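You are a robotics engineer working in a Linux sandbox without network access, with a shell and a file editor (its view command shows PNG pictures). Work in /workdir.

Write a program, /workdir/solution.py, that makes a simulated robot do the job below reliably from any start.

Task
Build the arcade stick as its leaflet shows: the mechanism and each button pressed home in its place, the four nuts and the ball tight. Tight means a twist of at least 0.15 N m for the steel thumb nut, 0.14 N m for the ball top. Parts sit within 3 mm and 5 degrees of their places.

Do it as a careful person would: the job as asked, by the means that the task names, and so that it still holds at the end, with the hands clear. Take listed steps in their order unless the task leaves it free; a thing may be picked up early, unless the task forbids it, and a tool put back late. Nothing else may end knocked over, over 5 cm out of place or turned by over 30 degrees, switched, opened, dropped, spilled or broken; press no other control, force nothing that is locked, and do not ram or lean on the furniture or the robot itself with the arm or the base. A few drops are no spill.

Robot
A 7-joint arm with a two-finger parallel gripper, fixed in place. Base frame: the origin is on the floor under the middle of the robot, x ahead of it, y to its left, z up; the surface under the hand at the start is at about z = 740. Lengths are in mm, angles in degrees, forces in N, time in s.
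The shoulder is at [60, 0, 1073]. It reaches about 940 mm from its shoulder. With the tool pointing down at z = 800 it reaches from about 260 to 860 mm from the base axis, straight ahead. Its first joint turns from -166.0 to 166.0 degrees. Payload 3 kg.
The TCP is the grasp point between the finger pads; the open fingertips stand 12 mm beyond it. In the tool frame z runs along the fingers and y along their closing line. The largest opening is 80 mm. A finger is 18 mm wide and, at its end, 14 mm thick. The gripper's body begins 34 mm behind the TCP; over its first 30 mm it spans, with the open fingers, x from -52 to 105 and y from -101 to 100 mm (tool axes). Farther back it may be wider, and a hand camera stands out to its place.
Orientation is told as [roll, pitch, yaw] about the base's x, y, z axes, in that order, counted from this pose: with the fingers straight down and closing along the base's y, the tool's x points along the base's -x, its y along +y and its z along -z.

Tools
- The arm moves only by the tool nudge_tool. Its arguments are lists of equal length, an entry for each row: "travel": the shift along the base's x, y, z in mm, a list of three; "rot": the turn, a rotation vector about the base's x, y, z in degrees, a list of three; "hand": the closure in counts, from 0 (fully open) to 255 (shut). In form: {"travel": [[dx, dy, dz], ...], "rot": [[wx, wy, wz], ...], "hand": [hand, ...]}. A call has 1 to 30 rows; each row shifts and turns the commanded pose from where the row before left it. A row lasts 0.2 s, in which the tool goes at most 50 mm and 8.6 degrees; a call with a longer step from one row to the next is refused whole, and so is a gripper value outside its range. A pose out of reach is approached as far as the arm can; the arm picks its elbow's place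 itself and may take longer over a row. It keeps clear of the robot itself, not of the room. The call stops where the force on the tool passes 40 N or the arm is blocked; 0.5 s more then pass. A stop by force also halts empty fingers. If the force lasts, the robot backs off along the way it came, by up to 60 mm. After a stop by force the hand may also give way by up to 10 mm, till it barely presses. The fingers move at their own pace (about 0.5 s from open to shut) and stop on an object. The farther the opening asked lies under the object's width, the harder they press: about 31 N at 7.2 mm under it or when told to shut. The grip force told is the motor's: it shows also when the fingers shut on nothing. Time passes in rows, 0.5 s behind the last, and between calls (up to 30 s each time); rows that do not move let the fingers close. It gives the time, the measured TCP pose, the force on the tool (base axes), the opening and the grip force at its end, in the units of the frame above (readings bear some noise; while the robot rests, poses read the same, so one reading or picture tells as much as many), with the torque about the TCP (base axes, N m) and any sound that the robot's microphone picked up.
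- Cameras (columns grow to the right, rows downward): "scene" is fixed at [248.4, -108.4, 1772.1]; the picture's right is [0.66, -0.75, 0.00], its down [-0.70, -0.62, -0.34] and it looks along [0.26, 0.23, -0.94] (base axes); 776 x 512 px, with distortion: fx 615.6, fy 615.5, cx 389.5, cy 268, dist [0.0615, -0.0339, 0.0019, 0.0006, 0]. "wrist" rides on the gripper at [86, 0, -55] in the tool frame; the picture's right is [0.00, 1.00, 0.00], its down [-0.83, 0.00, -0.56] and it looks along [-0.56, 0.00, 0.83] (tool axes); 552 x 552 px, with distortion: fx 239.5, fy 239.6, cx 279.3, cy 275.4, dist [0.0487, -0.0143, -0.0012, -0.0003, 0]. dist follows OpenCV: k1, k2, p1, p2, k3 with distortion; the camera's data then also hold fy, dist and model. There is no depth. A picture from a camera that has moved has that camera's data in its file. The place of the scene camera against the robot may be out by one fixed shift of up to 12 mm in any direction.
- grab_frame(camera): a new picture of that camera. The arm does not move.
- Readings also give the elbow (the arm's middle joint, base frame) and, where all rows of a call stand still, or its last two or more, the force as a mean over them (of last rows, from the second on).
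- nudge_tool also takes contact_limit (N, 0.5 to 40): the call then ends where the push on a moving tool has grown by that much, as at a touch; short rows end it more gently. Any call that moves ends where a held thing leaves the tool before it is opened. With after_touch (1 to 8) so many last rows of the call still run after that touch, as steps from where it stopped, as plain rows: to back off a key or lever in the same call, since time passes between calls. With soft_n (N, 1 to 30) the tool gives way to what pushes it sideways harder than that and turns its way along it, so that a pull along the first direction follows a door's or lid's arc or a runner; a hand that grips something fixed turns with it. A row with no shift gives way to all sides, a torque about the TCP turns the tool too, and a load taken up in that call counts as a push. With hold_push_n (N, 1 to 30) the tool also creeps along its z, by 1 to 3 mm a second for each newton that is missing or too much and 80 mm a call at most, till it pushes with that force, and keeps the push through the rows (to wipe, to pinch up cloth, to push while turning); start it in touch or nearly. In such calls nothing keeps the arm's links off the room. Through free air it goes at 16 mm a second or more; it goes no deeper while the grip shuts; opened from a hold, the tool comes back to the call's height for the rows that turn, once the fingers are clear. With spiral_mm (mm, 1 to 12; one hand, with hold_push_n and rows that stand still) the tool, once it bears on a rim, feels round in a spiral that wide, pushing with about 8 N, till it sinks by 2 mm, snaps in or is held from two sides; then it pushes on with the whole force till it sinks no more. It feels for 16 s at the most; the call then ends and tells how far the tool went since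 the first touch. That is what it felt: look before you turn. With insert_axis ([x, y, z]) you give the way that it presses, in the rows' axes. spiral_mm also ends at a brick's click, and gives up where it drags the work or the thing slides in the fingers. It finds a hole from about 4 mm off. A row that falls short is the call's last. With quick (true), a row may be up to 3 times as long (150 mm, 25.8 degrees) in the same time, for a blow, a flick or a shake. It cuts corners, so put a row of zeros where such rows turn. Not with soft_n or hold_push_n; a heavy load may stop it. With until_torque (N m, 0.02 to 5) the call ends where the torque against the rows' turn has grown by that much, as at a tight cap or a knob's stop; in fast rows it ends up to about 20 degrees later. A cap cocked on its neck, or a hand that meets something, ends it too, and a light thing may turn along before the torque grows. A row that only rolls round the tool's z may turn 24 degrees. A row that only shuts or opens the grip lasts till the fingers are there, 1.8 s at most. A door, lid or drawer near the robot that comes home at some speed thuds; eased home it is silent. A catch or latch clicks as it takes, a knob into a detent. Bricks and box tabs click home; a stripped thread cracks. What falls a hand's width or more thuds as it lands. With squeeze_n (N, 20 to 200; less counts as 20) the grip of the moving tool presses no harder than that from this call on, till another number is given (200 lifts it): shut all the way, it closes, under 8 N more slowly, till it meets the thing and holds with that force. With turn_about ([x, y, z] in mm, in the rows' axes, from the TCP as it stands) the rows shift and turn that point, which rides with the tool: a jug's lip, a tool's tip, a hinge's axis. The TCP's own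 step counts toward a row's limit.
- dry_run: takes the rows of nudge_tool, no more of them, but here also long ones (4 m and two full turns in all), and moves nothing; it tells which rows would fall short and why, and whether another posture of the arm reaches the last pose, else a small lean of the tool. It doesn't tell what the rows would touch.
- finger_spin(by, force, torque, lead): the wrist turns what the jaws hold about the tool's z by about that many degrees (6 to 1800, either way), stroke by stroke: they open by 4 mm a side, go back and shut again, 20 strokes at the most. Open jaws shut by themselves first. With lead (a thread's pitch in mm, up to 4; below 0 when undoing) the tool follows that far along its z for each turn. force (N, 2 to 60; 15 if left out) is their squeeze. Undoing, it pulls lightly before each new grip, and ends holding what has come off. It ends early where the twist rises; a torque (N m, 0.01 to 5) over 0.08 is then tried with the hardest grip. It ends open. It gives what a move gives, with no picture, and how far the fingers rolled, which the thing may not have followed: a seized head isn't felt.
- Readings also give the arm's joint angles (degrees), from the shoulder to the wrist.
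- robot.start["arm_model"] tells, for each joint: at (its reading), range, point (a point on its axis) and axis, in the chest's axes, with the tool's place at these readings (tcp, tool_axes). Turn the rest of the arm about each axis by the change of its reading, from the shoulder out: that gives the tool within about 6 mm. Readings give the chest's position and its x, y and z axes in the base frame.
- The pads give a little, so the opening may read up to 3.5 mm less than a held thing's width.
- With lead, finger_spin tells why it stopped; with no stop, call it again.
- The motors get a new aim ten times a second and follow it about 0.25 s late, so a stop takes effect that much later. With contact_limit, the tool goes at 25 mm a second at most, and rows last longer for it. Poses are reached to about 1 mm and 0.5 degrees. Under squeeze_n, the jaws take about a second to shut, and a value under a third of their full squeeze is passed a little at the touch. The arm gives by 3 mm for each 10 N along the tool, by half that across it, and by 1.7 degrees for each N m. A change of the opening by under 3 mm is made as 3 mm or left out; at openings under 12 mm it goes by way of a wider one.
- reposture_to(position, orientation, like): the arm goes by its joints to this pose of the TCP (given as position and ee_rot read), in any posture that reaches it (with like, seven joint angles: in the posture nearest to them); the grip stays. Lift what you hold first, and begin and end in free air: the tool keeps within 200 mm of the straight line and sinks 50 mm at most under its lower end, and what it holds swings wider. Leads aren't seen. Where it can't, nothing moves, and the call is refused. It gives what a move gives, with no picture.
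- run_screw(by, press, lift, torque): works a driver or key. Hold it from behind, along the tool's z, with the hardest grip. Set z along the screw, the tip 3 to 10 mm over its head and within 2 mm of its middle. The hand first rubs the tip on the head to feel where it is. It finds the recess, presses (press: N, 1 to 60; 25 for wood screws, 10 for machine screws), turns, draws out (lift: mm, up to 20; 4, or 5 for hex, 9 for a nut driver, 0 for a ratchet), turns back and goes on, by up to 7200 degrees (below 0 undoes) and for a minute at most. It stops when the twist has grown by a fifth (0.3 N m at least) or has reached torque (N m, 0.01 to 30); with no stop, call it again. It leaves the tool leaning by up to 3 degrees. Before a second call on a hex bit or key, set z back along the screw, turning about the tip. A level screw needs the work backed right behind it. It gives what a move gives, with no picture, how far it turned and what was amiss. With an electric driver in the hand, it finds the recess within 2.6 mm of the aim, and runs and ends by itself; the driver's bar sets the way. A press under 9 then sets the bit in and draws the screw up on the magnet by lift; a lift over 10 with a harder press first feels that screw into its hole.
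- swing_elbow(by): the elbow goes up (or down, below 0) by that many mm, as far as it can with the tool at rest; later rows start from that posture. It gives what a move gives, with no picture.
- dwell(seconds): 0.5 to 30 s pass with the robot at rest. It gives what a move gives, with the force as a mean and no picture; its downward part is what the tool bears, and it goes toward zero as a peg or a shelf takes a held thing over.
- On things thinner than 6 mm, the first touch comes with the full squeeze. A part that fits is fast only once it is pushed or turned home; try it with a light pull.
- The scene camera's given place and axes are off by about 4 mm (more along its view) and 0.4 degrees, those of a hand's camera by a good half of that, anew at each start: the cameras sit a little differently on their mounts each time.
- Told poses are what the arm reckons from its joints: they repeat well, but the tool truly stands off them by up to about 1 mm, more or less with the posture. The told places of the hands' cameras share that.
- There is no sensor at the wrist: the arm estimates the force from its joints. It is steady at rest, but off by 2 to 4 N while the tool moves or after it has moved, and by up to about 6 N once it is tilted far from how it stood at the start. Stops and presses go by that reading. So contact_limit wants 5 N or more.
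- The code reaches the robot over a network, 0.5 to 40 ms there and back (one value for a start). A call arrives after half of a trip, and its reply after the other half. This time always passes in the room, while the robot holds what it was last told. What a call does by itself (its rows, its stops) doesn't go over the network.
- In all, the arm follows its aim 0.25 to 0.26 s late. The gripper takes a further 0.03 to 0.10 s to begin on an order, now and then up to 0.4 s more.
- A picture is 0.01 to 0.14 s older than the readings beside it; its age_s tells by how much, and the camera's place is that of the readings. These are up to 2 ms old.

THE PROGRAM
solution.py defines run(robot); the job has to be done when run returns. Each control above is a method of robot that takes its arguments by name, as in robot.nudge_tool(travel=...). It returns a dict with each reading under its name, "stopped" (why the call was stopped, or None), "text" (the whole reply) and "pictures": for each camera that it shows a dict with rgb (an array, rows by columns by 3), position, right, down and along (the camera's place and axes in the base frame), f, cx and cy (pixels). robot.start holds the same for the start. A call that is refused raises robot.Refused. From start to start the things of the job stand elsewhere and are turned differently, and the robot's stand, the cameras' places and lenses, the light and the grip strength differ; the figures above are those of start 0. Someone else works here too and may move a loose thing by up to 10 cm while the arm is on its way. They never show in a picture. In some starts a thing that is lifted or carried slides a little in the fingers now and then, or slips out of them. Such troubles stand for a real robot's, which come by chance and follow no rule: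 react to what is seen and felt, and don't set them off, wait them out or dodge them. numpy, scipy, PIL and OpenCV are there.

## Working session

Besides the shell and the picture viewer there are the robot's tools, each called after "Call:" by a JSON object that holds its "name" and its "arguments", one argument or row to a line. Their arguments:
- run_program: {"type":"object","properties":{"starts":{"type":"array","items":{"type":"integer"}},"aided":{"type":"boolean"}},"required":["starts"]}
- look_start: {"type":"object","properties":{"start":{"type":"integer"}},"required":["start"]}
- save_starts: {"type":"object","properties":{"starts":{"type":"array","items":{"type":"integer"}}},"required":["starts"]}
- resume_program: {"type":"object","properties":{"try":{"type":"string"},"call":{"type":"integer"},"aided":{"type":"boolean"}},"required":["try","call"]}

Start 0 reads:
t: 0.0
position: [348.9, 438.1, 1073.6]
ee_rot: [0.0, 0.0, 0.0]
contact_force: [0.0, 0.0, 0.0]
moment: [0.0, 0.0, 0.0]
width: 80.0
finger_force: 0.0
joint angles: [56.3, -4.0, 0.3, 122.9, 0.0, 61.1, 56.6]
elbow: [92.9, 50.8, 1394.0]
chest position: [-0.0, 0.0, 1073.0]
chest axes: [[1.0, 0.0, 0.0], [0.0, 1.0, 0.0], [0.0, 0.0, 1.0]]
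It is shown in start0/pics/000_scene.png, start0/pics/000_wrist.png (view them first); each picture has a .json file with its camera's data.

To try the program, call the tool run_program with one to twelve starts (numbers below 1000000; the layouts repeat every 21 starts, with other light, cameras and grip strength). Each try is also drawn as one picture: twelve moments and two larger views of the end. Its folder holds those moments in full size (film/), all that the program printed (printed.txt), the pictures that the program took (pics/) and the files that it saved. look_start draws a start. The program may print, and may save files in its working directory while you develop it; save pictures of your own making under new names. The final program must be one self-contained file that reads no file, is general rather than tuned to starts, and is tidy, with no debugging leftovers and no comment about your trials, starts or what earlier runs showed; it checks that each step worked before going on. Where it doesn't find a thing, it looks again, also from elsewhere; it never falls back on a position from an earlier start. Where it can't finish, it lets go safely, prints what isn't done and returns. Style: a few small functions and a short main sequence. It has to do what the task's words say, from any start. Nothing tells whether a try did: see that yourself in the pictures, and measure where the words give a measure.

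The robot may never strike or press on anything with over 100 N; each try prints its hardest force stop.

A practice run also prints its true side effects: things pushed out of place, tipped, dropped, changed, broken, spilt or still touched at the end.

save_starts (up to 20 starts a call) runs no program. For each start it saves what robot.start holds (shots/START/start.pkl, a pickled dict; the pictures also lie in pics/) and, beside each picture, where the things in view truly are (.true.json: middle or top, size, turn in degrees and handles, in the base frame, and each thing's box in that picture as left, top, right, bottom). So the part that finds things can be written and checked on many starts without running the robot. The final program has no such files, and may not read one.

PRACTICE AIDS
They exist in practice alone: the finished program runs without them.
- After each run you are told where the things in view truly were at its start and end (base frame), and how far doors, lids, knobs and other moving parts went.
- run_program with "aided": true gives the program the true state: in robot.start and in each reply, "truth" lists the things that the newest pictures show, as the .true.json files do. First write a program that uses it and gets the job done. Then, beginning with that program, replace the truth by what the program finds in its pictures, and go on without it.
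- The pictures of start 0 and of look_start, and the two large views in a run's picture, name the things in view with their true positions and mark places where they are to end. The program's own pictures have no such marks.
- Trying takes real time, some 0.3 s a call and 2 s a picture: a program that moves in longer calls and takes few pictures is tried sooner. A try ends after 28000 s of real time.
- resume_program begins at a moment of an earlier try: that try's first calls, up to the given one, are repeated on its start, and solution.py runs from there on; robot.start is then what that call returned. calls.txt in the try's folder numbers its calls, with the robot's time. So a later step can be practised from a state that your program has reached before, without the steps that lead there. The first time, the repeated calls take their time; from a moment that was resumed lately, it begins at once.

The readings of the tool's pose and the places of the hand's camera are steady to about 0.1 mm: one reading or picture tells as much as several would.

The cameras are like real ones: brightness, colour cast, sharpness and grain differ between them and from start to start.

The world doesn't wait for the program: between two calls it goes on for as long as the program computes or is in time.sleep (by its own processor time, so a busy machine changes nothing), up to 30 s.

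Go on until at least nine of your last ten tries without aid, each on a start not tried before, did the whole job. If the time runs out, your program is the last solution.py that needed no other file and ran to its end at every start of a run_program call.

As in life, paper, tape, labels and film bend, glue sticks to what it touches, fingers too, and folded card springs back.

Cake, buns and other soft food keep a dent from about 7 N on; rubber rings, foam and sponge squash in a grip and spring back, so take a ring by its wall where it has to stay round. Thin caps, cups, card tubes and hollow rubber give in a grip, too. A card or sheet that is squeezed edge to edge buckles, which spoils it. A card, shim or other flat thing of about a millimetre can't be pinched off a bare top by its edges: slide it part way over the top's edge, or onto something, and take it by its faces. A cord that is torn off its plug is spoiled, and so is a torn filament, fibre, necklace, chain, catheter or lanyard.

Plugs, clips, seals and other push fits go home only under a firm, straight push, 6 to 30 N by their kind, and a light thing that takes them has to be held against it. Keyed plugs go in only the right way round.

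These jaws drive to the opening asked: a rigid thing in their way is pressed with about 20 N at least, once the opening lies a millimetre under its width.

```bash
cd /workdir; ls -laR . | head -50; cat start0/pics/*.json; nproc; free -g; python3 -c "import cv2, numpy, scipy; print(cv2.__version__, numpy.__version__, scipy.__version__)"
```

```text
.:
total 16
drwxr-xr-x  4 agent agent 4096 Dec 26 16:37 .
drwxr-xr-x 22 root  root  4096 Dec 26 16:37 ..
drwxr-xr-x  2 agent agent 4096 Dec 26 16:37 pics
drwxr-xr-x  3 agent agent 4096 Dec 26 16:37 start0

./pics:
total 8
drwxr-xr-x 2 agent agent 4096 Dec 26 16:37 .
drwxr-xr-x 4 agent agent 4096 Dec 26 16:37 ..

./start0:
total 12
drwxr-xr-x 3 agent agent 4096 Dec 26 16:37 .
drwxr-xr-x 4 agent agent 4096 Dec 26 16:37 ..
drwxr-xr-x 2 agent agent 4096 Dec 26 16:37 pics

./start0/pics:
total 940
drwxr-xr-x 2 agent agent   4096 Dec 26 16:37 .
drwxr-xr-x 3 agent agent   4096 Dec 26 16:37 ..
-rw-r--r-- 1 agent agent    273 Jan  1  1970 000_scene.json
-rw-r--r-- 1 agent agent 561232 Jan  1  1970 000_scene.png
-rw-r--r-- 1 agent agent    274 Jan  1  1970 000_wrist.json
-rw-r--r-- 1 agent agent 377555 Jan  1  1970 000_wrist.png
{"position": [248.4, -108.4, 1772.1], "right": [0.6648, -0.747, 0.0], "down": [-0.7017, -0.6245, -0.3429], "along": [0.2562, 0.228, -0.9394], "f": 615.6, "cx": 389.5, "cy": 268.0, "fy": 615.5, "dist": [0.0615, -0.0339, 0.0019, 0.0006, 0], "model": "radial", "age_s": 0.083}{"position": [263.3, 437.9, 1128.9], "right": [0.0015, 1.0, 0.0004], "down": [0.8266, -0.0015, 0.5628], "along": [0.5628, -0.0004, -0.8266], "f": 239.5, "cx": 279.3, "cy": 275.4, "fy": 239.6, "dist": [0.0487, -0.0143, -0.0012, -0.0003, 0], "model": "radial", "age_s": 0.039}2
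               total        used        free      shared  buff/cache   available
Mem:               3           0           3           0           0           3
Swap:              0           0           0
4.12.0 2.3.5 1.16.1
```

View /workdir/start0/pics/000_scene.png

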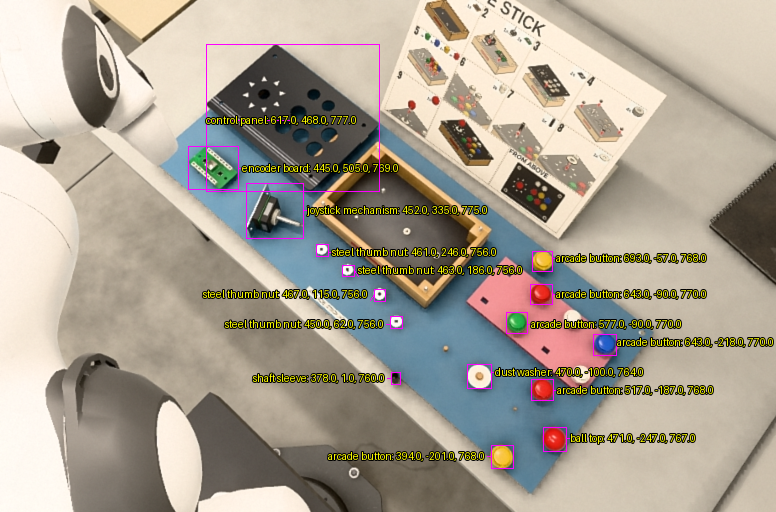

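View /workdir/start0/pics/000_wrist.png

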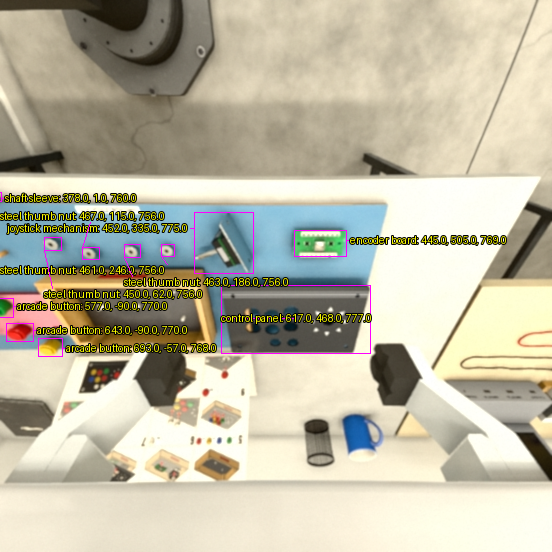

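Call:
{"name": "save_starts", "arguments": {
  "starts": [0,1,2,3,4,5,6,7,8,9,10,11,12,13,14,15,16,17,18,19]
}}

```text
shots/0: start.pkl, pics/000_scene.true.json, pics/000_wrist.true.json
shots/1: start.pkl, pics/000_scene.true.json, pics/000_wrist.true.json
shots/2: start.pkl, pics/000_scene.true.json, pics/000_wrist.true.json
shots/3: start.pkl, pics/000_scene.true.json, pics/000_wrist.true.json
shots/4: start.pkl, pics/000_scene.true.json, pics/000_wrist.true.json
shots/5: start.pkl, pics/000_scene.true.json, pics/000_wrist.true.json
shots/6: start.pkl, pics/000_scene.true.json, pics/000_wrist.true.json
shots/7: start.pkl, pics/000_scene.true.json, pics/000_wrist.true.json
shots/8: start.pkl, pics/000_scene.true.json, pics/000_wrist.true.json
shots/9: start.pkl, pics/000_scene.true.json, pics/000_wrist.true.json
shots/10: start.pkl, pics/000_scene.true.json, pics/000_wrist.true.json
shots/11: start.pkl, pics/000_scene.true.json, pics/000_wrist.true.json
shots/12: start.pkl, pics/000_scene.true.json, pics/000_wrist.true.json
shots/13: start.pkl, pics/000_scene.true.json, pics/000_wrist.true.json
shots/14: start.pkl, pics/000_scene.true.json, pics/000_wrist.true.json
shots/15: start.pkl, pics/000_scene.true.json, pics/000_wrist.true.json
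shots/16: start.pkl, pics/000_scene.true.json, pics/000_wrist.true.json
shots/17: start.pkl, pics/000_scene.true.json, pics/000_wrist.true.json
shots/18: start.pkl, pics/000_scene.true.json, pics/000_wrist.true.json
shots/19: start.pkl, pics/000_scene.true.json, pics/000_wrist.true.json
```

```bash
cd /workdir; ls -R shots | head -30; ls pics | head; cat shots/0/*/*.true.json 2>/dev/null || cat shots/0/*.true.json
```

```text
shots:
0
1
10
11
12
13
14
15
16
17
18
19
2
3
4
5
6
7
8
9

shots/0:
pics
start.pkl

shots/0/pics:
000_scene.json
000_scene.png
000_scene.true.json
{"time_s": 0.0, "things": [{"name": "encoder board", "centre": [445.0, 505.0, 769.0], "size": [84.0, 46.0, 13.0], "yaw": -90.0, "tilt": 0, "foot_top_z": [763.0, 776.0], "box": [188, 146, 238, 189]}, {"name": "control panel", "centre": [617.0, 468.0, 777.0], "size": [272.0, 186.0, 4.0], "yaw": -90.0, "tilt": 0, "foot_top_z": [775.0, 779.0], "box": [206, 44, 379, 191]}, {"name": "shaft sleeve", "centre": [378.0, 1.0, 760.0], "size": [13.0, 13.0, 40.0], "yaw": 4.0, "tilt": 0, "foot_top_z": [740.0, 780.0], "box": [391, 372, 400, 384]}, {"name": "dust washer", "centre": [470.0, -100.0, 764.0], "size": [38.0, 38.0, 2.0], "yaw": -90.0, "tilt": 0, "foot_top_z": [763.0, 765.0], "box": [467, 364, 491, 388]}, {"name": "joystick mechanism", "centre": [452.0, 335.0, 775.0], "size": [52.0, 90.0, 84.0], "yaw": -67.0, "tilt": 94, "foot_top_z": [746.0, 804.0], "box": [246, 183, 303, 238]}, {"name": "ball top", "centre": [471.0, -247.0, 767.0], "size": [35.0, 35.0, 33.0], "yaw": -75.0, "tilt": 0, "foot_top_z": [751.0, 784.0], "box": [543, 427, 566, 451]}, {"name": "steel thumb nut", "centre": [461.0, 246.0, 756.0], "size": [20.0, 20.0, 11.0], "yaw": -177.0, "tilt": 0, "foot_top_z": [751.0, 762.0], "box": [316, 244, 328, 256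]}, {"name": "steel thumb nut", "centre": [463.0, 186.0, 756.0], "size": [20.0, 20.0, 11.0], "yaw": 15.0, "tilt": 0, "foot_top_z": [751.0, 762.0], "box": [342, 265, 354, 276]}, {"name": "steel thumb nut", "centre": [467.0, 115.0, 756.0], "size": [20.0, 20.0, 11.0], "yaw": -125.0, "tilt": 0, "foot_top_z": [751.0, 762.0], "box": [374, 289, 385, 301]}, {"name": "steel thumb nut", "centre": [450.0, 62.0, 756.0], "size": [20.0, 20.0, 11.0], "yaw": -146.0, "tilt": 0, "foot_top_z": [751.0, 762.0], "box": [390, 316, 402, 328]}, {"name": "arcade button", "centre": [517.0, -187.0, 768.0], "size": [33.0, 33.0, 34.0], "yaw": -49.0, "tilt": 0, "foot_top_z": [751.0, 785.0], "box": [531, 379, 553, 400]}, {"name": "arcade button", "centre": [693.0, -57.0, 768.0], "size": [33.0, 33.0, 34.0], "yaw": 8.0, "tilt": 0, "foot_top_z": [751.0, 785.0], "box": [532, 251, 552, 271]}, {"name": "arcade button", "centre": [643.0, -218.0, 770.0], "size": [33.0, 33.0, 34.0], "yaw": -90.0, "tilt": 0, "foot_top_z": [753.0, 787.0], "box": [593, 334, 616, 355]}, {"name": "arcade button", "centre": [577.0, -90.0, 770.0], "size": [33.0, 33.0, 34.0], "yaw": -90.0, "tilt": 0, "foot_top_z": [753.0, 787.0], "box": [506, 312, 527, 333]}, {"name": "arcade button", "centre": [643.0, -90.0, 770.0], "size": [33.0, 33.0, 34.0], "yaw": -90.0, "tilt": 0, "foot_top_z": [753.0, 787.0], "box": [530, 284, 552, 304]}, {"name": "arcade button", "centre": [394.0, -201.0, 768.0], "size": [33.0, 33.0, 34.0], "yaw": -140.0, "tilt": 0, "foot_top_z": [751.0, 785.0], "box": [491, 445, 513, 468]}]}{"time_s": 0.0, "things": [{"name": "encoder board", "centre": [445.0, 505.0, 769.0], "size": [84.0, 46.0, 13.0], "yaw": -90.0, "tilt": 0, "foot_top_z": [763.0, 776.0], "box": [294, 230, 346, 256]}, {"name": "control panel", "centre": [617.0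, 468.0, 777.0], "size": [272.0, 186.0, 4.0], "yaw": -90.0, "tilt": 0, "foot_top_z": [775.0, 779.0], "box": [221, 285, 370, 353]}, {"name": "shaft sleeve", "centre": [378.0, 1.0, 760.0], "size": [13.0, 13.0, 40.0], "yaw": 4.0, "tilt": 0, "foot_top_z": [740.0, 780.0], "box": [-6, 192, 1, 201]}, {"name": "dust washer", "centre": [470.0, -100.0, 764.0], "size": [38.0, 38.0, 2.0], "yaw": -90.0, "tilt": 0, "foot_top_z": [763.0, 765.0]}, {"name": "joystick mechanism", "centre": [452.0, 335.0, 775.0], "size": [52.0, 90.0, 84.0], "yaw": -67.0, "tilt": 94, "foot_top_z": [746.0, 804.0], "box": [194, 212, 253, 273]}, {"name": "ball top", "centre": [471.0, -247.0, 767.0], "size": [35.0, 35.0, 33.0], "yaw": -75.0, "tilt": 0, "foot_top_z": [751.0, 784.0]}, {"name": "steel thumb nut", "centre": [461.0, 246.0, 756.0], "size": [20.0, 20.0, 11.0], "yaw": -177.0, "tilt": 0, "foot_top_z": [751.0, 762.0], "box": [161, 244, 174, 256]}, {"name": "steel thumb nut", "centre": [463.0, 186.0, 756.0], "size": [20.0, 20.0, 11.0], "yaw": 15.0, "tilt": 0, "foot_top_z": [751.0, 762.0], "box": [124, 244, 140, 257]}, {"name": "steel thumb nut", "centre": [467.0, 115.0, 756.0], "size": [20.0, 20.0, 11.0], "yaw": -125.0, "tilt": 0, "foot_top_z": [751.0, 762.0], "box": [82, 247, 99, 259]}, {"name": "steel thumb nut", "centre": [450.0, 62.0, 756.0], "size": [20.0, 20.0, 11.0], "yaw": -146.0, "tilt": 0, "foot_top_z": [751.0, 762.0], "box": [44, 237, 61, 250]}, {"name": "arcade button", "centre": [517.0, -187.0, 768.0], "size": [33.0, 33.0, 34.0], "yaw": -49.0, "tilt": 0, "foot_top_z": [751.0, 785.0]}, {"name": "arcade button", "centre": [693.0, -57.0, 768.0], "size": [33.0, 33.0, 34.0], "yaw": 8.0, "tilt": 0, "foot_top_z": [751.0, 785.0], "box": [38, 338, 62, 356]}, {"name": "arcade button", "centre": [643.0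, -218.0, 770.0], "size": [33.0, 33.0, 34.0], "yaw": -90.0, "tilt": 0, "foot_top_z": [753.0, 787.0]}, {"name": "arcade button", "centre": [577.0, -90.0, 770.0], "size": [33.0, 33.0, 34.0], "yaw": -90.0, "tilt": 0, "foot_top_z": [753.0, 787.0], "box": [-5, 298, 13, 317]}, {"name": "arcade button", "centre": [643.0, -90.0, 770.0], "size": [33.0, 33.0, 34.0], "yaw": -90.0, "tilt": 0, "foot_top_z": [753.0, 787.0], "box": [6, 323, 33, 341]}, {"name": "arcade button", "centre": [394.0, -201.0, 768.0], "size": [33.0, 33.0, 34.0], "yaw": -140.0, "tilt": 0, "foot_top_z": [751.0, 785.0]}]}
```

```bash
cd /workdir; python3 -c "
import pickle, numpy as np
s=pickle.load(open('shots/0/start.pkl','rb'))
def show(d,i=0):
    for k,v in d.items():
        if isinstance(v,dict): print(' '*i+str(k)); show(v,i+2)
        elif isinstance(v,np.ndarray): print(' '*i+str(k),v.shape,v.dtype)
        else: print(' '*i+str(k),repr(v)[:3000])
show(s)
"
python3 -c "
from PIL import Image
ims=[Image.open(f'/workdir/shots/{i}/pics/000_scene.png') for i in range(20)]
print([i.size for i in ims])
for k in range(0,20,4):
    W=Image.new('RGB',(776*2,512*2))
    for j in range(4): W.paste(ims[k+j],((j%2)*776,(j//2)*512))
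    W.save(f'/tmp/m{k}.png')
im=ims[0].crop((370,0,680,250)).resize((1240,1000),Image.LANCZOS); im.save('/tmp/leaf.png')
"
```

```text
stopped None
text 't: 0.0\nposition: [348.9, 438.1, 1073.6]\nee_rot: [0.0, 0.0, 0.0]\ncontact_force: [0.0, 0.0, 0.0]\nmoment: [0.0, 0.0, 0.0]\nwidth: 80.0\nfinger_force: 0.0\njoint angles: [56.3, -4.0, 0.3, 122.9, 0.0, 61.1, 56.6]\nelbow: [92.9, 50.8, 1394.0]\nchest position: [-0.0, 0.0, 1073.0]\nchest axes: [[1.0, 0.0, 0.0], [0.0, 1.0, 0.0], [0.0, 0.0, 1.0]]'
t 0.0
position [348.9, 438.1, 1073.6]
ee_rot [0.0, 0.0, 0.0]
contact_force [0.0, 0.0, 0.0]
moment [0.0, 0.0, 0.0]
width 80.0
finger_force 0.0
joint angles [56.3, -4.0, 0.3, 122.9, 0.0, 61.1, 56.6]
elbow [92.9, 50.8, 1394.0]
chest position [-0.0, 0.0, 1073.0]
chest axes [[1.0, 0.0, 0.0], [0.0, 1.0, 0.0], [0.0, 0.0, 1.0]]
pictures
  scene
    position (3,) float64
    right (3,) float64
    down (3,) float64
    along (3,) float64
    f 615.6
    cx 389.5
    cy 268.0
    fy 615.5
    dist (5,) float64
    model 'radial'
    age_s 0.083
    rgb (512, 776, 3) uint8
  wrist
    position (3,) float64
    right (3,) float64
    down (3,) float64
    along (3,) float64
    f 239.5
    cx 279.3
    cy 275.4
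    fy 239.6
    dist (5,) float64
    model 'radial'
    age_s 0.039
    rgb (552, 552, 3) uint8
arm_model
  at [56.29, -3.96, 0.31, 122.86, 0.02, 61.08, 56.58]
  range [[-164.0, 164.0], [-99.0, 99.0], [-164.0, 164.0], [6.0, 174.0], [-164.0, 164.0], [-33.0, 179.0], [-209.0, 119.0]]
  point [[60.0, 0.0, 0.0], [60.0, 0.0, 0.0], [47.9, -18.1, 315.2], [93.2, 50.6, 320.9], [300.3, 364.5, 207.6], [300.3, 364.5, 207.6], [348.7, 438.0, 100.6]]
  axis [[0.0, 0.0, 1.0], [-0.8318, 0.5551, 0.0], [-0.0383, -0.0574, 0.9976], [-0.8348, 0.5505, -0.0004], [0.4821, 0.7308, -0.4833], [-0.8347, 0.5507, 0.0], [0.0002, 0.0002, -1.0]]
  slides [False, False, False, False, False, False, False]
  tcp [348.8, 438.0, 0.6]
  tool_axes [[-1.0, -0.0001, -0.0002], [-0.0002, 1.0, 0.0002], [0.0002, 0.0002, -1.0]]
[(776, 512), (776, 512), (776, 512), (776, 512), (776, 512), (776, 512), (776, 512), (776, 512), (776, 512), (776, 512), (776, 512), (776, 512), (776, 512), (776, 512), (776, 512), (776, 512), (776, 512), (776, 512), (776, 512), (776, 512)]
```

View /tmp/m0.png

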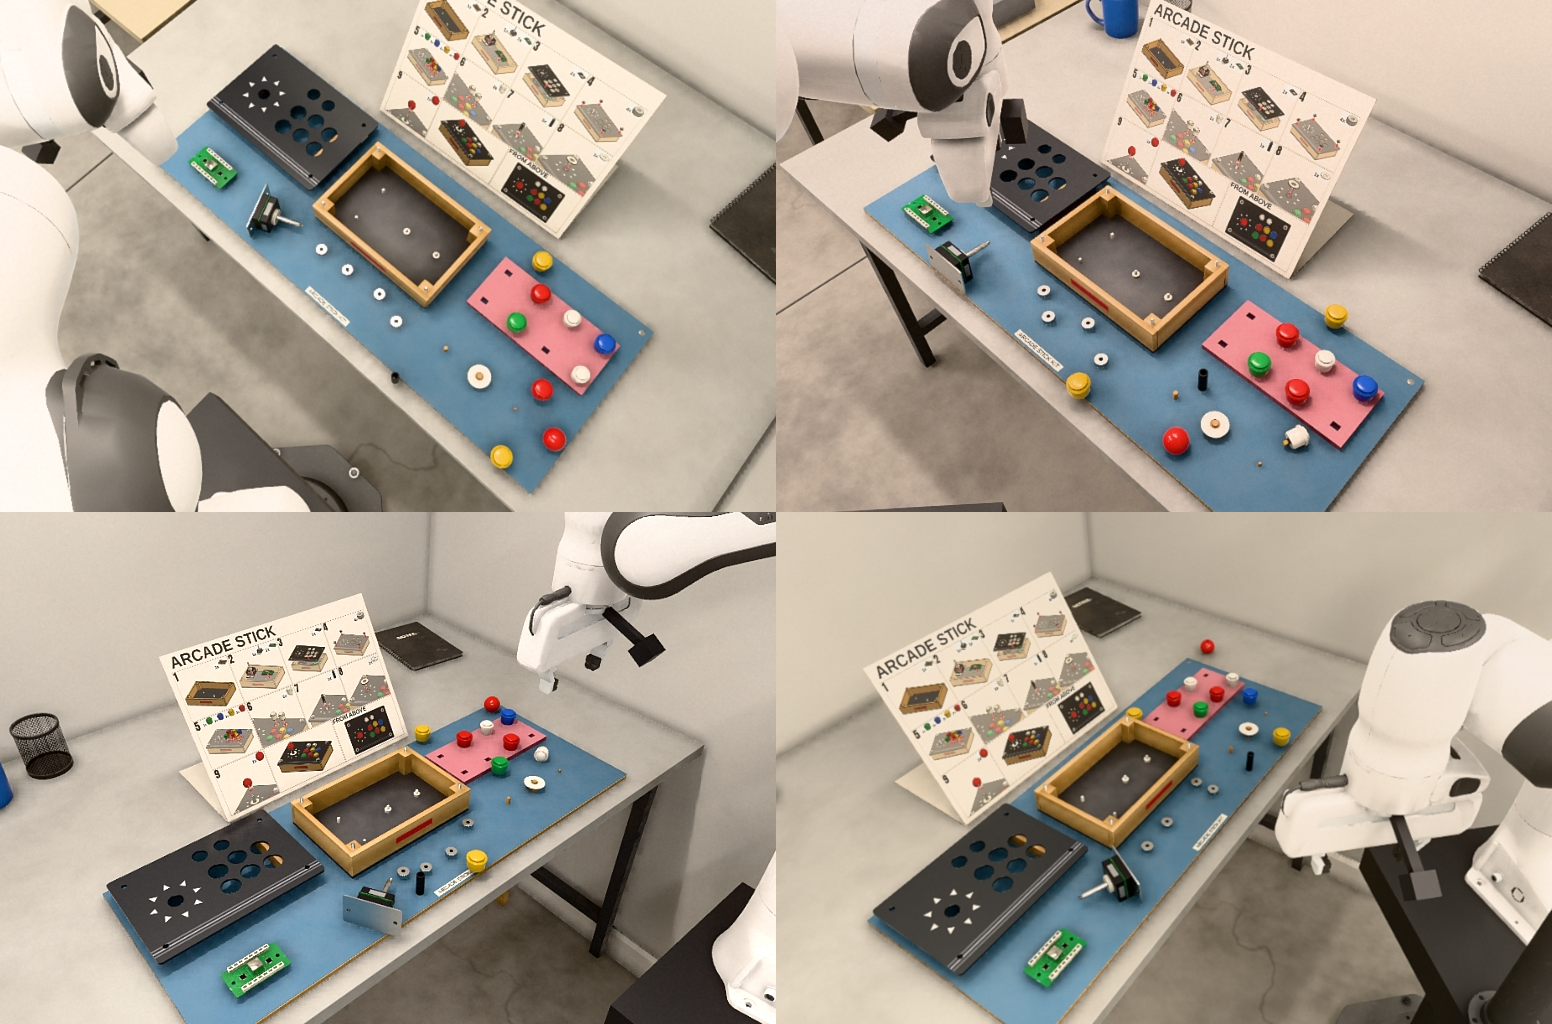

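View /tmp/leaf.png

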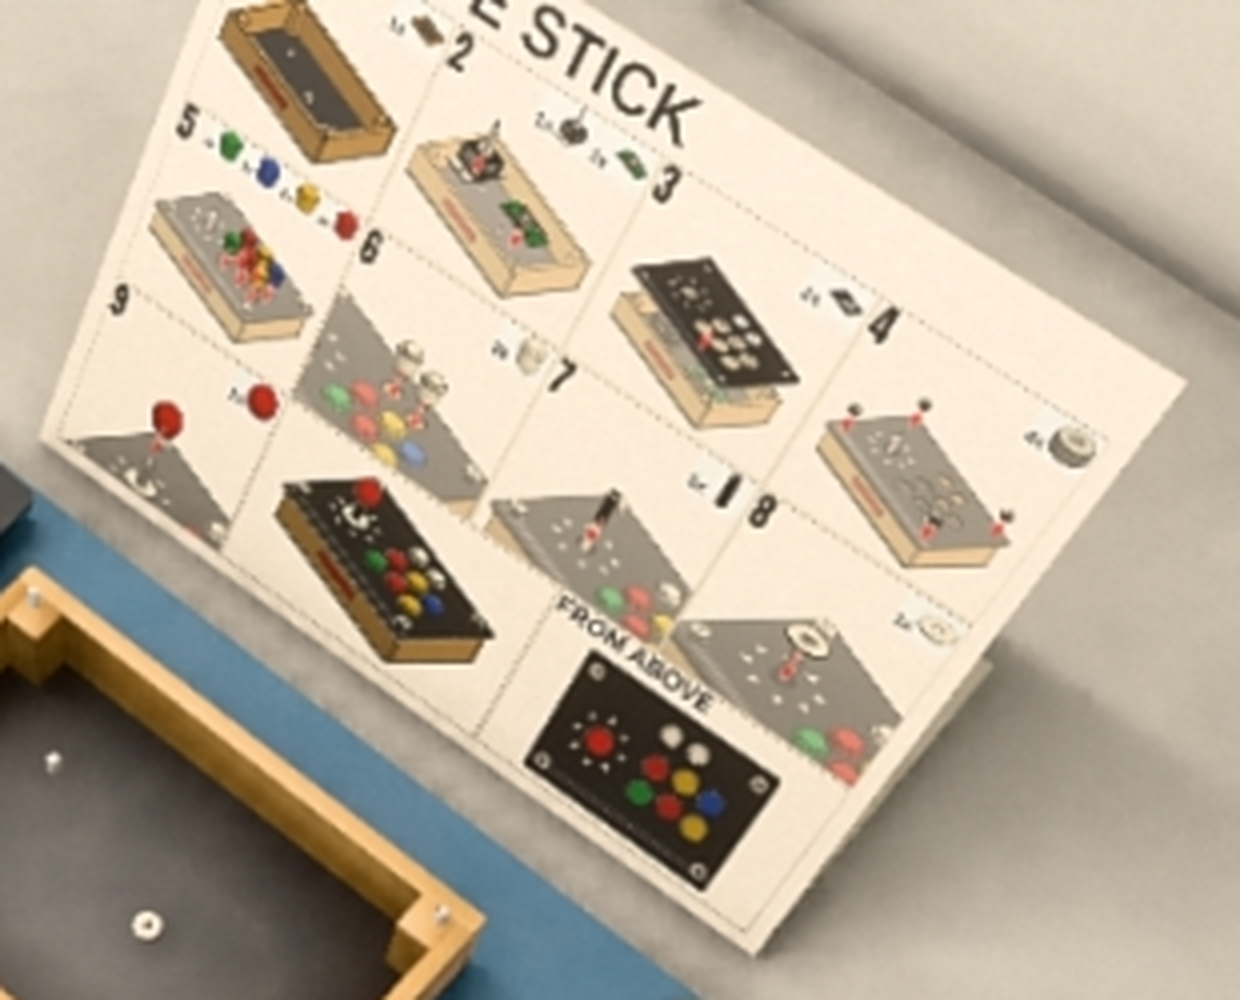

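View /tmp/m4.png

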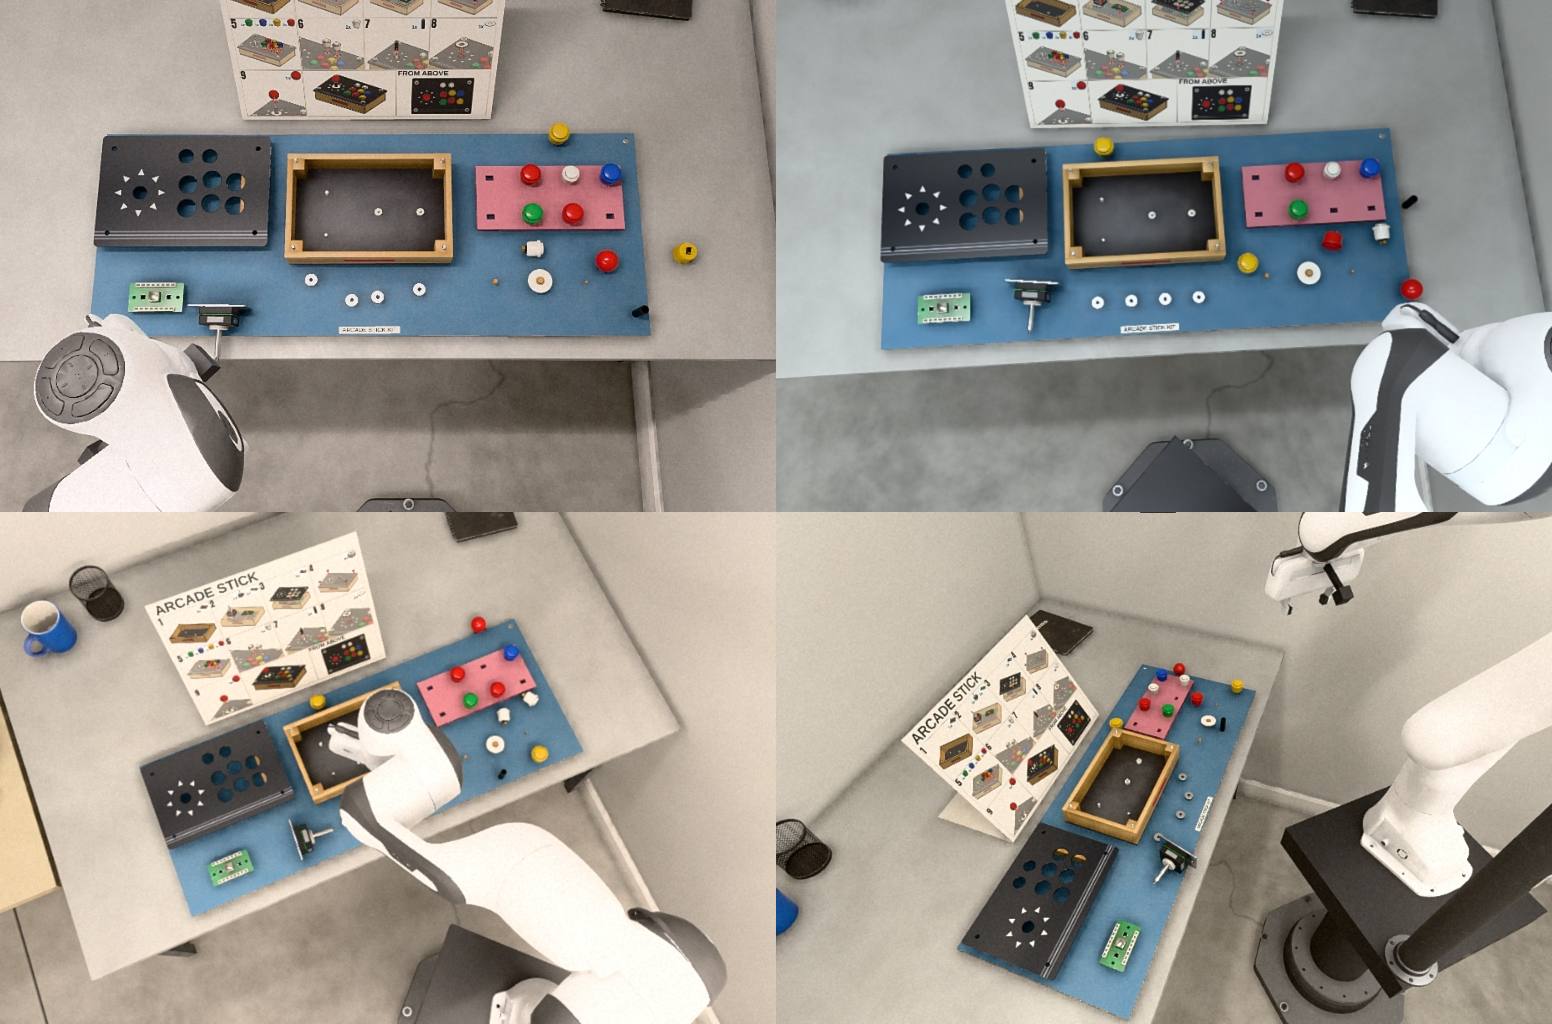

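View /tmp/m8.png

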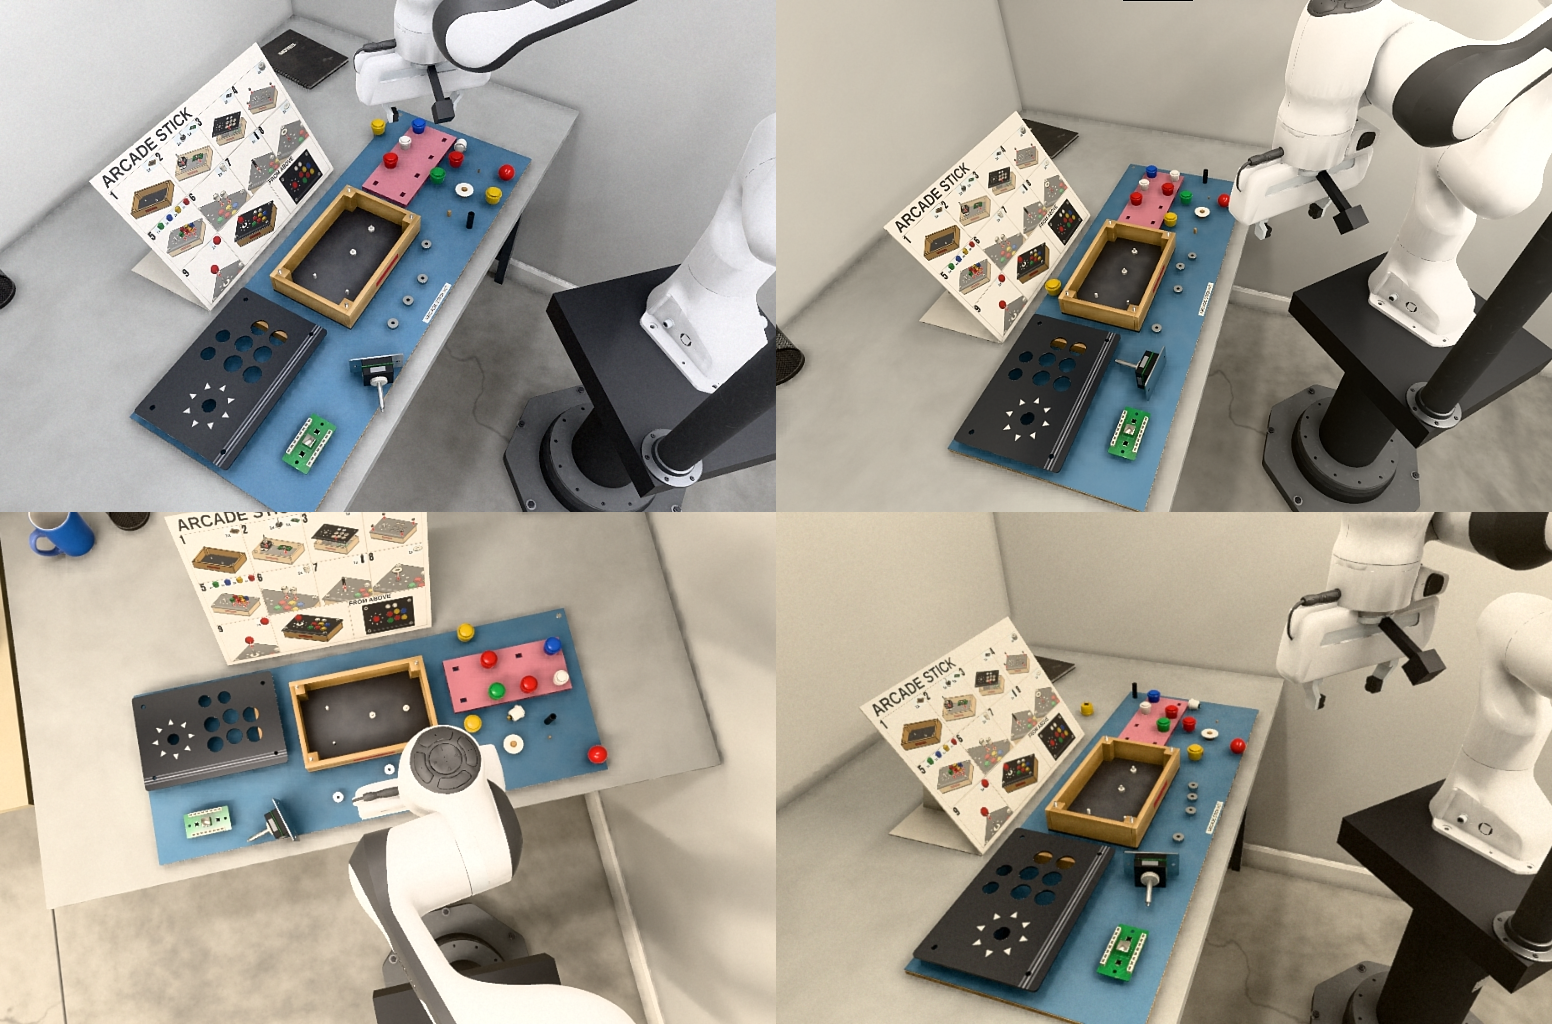

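View /tmp/m12.png

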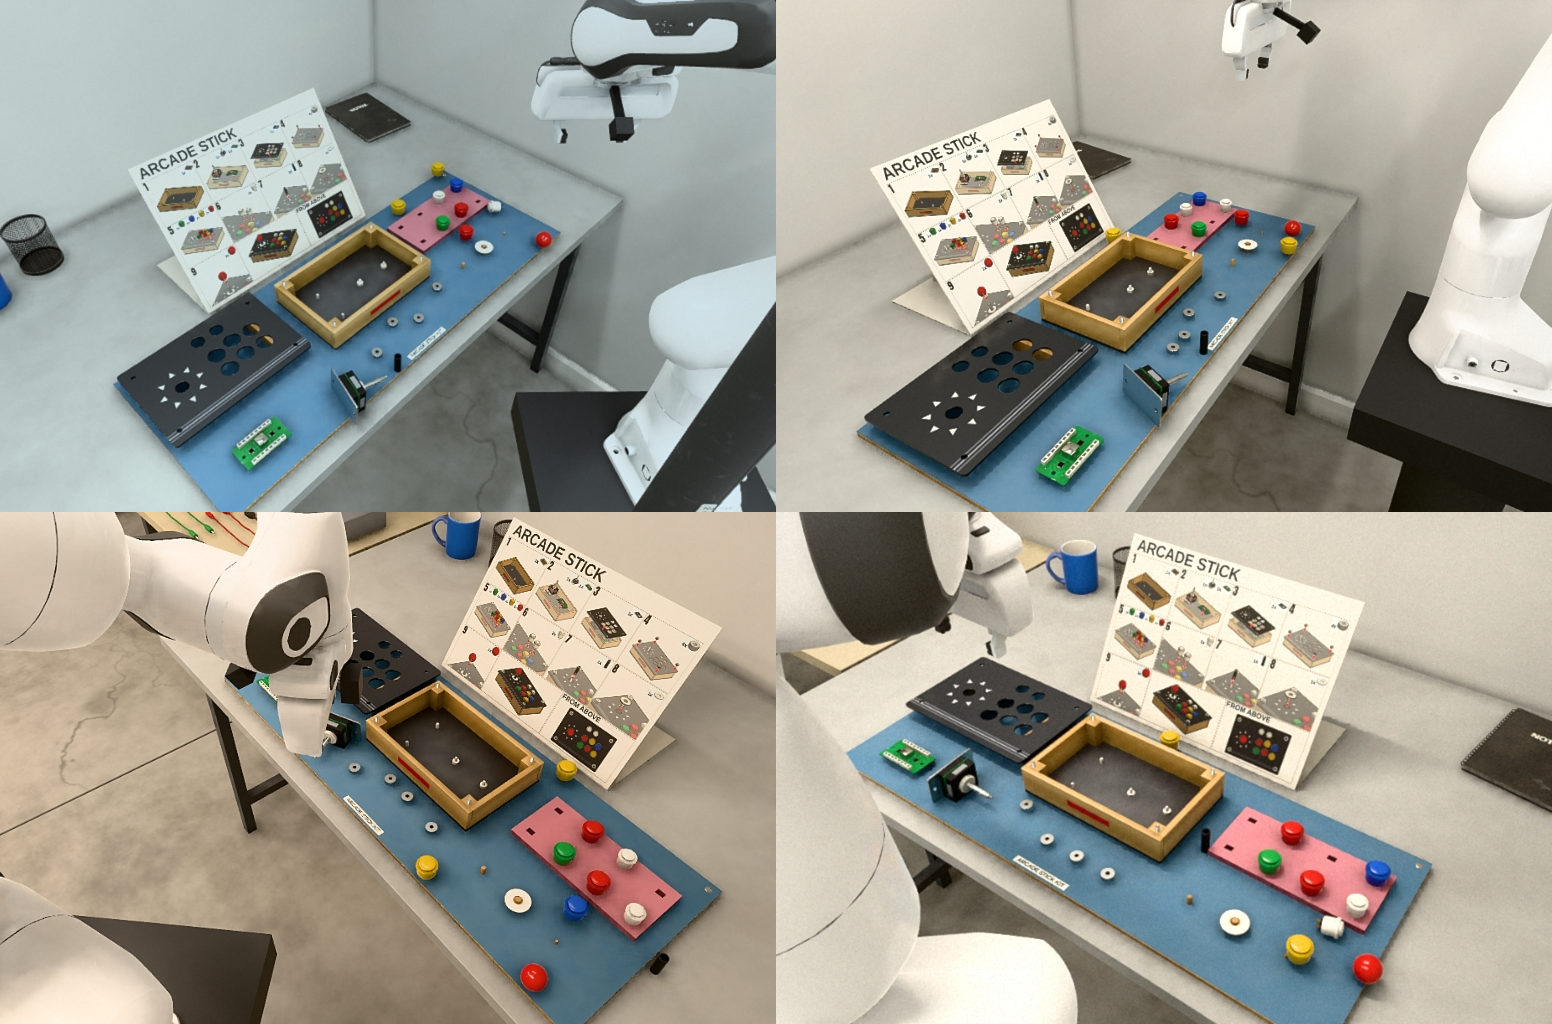

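View /tmp/m16.png

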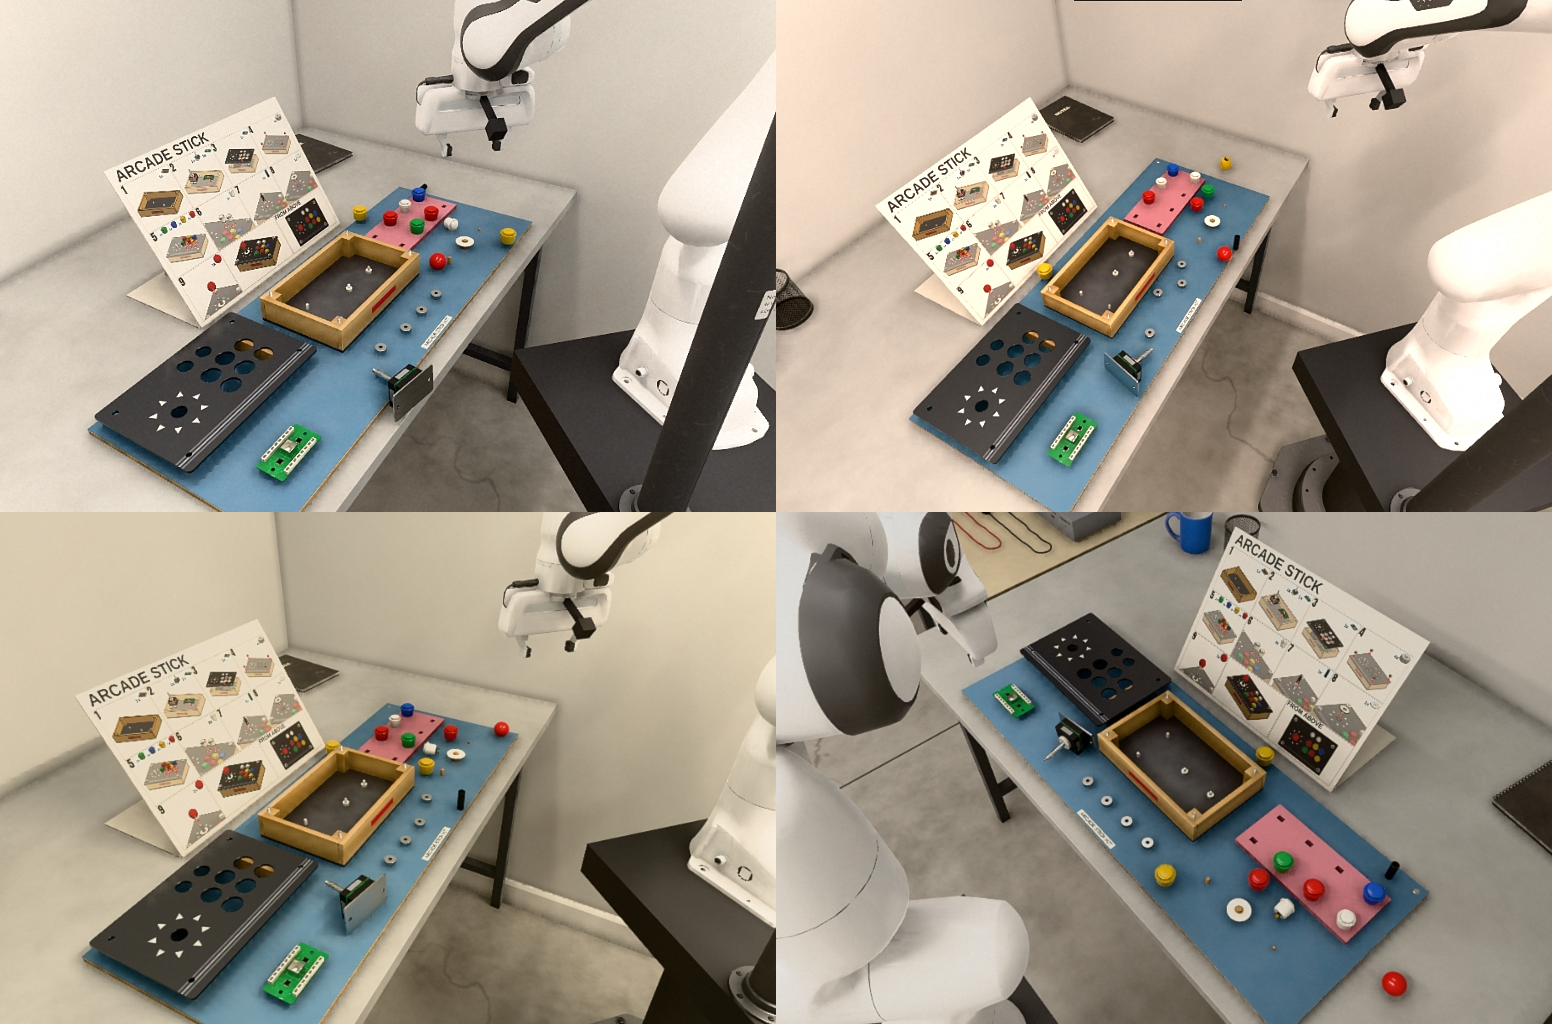

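Call:
{"name": "save_starts", "arguments": {
  "starts": [20,21,22,23,24,25,26,27,28,29,30,31,32,33,34,35,36,37,38,39]
}}

```text
shots/20: start.pkl, pics/000_scene.true.json, pics/000_wrist.true.json
shots/21: start.pkl, pics/000_scene.true.json, pics/000_wrist.true.json
shots/22: start.pkl, pics/000_scene.true.json, pics/000_wrist.true.json
shots/23: start.pkl, pics/000_scene.true.json, pics/000_wrist.true.json
shots/24: start.pkl, pics/000_scene.true.json, pics/000_wrist.true.json
shots/25: start.pkl, pics/000_scene.true.json, pics/000_wrist.true.json
shots/26: start.pkl, pics/000_scene.true.json, pics/000_wrist.true.json
shots/27: start.pkl, pics/000_scene.true.json, pics/000_wrist.true.json
shots/28: start.pkl, pics/000_scene.true.json, pics/000_wrist.true.json
shots/29: start.pkl, pics/000_scene.true.json, pics/000_wrist.true.json
shots/30: start.pkl, pics/000_scene.true.json, pics/000_wrist.true.json
shots/31: start.pkl, pics/000_scene.true.json, pics/000_wrist.true.json
shots/32: start.pkl, pics/000_scene.true.json, pics/000_wrist.true.json
shots/33: start.pkl, pics/000_scene.true.json, pics/000_wrist.true.json
shots/34: start.pkl, pics/000_scene.true.json, pics/000_wrist.true.json
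shots/35: start.pkl, pics/000_scene.true.json, pics/000_wrist.true.json
shots/36: start.pkl, pics/000_scene.true.json, pics/000_wrist.true.json
shots/37: start.pkl, pics/000_scene.true.json, pics/000_wrist.true.json
shots/38: start.pkl, pics/000_scene.true.json, pics/000_wrist.true.json
shots/39: start.pkl, pics/000_scene.true.json, pics/000_wrist.true.json
```

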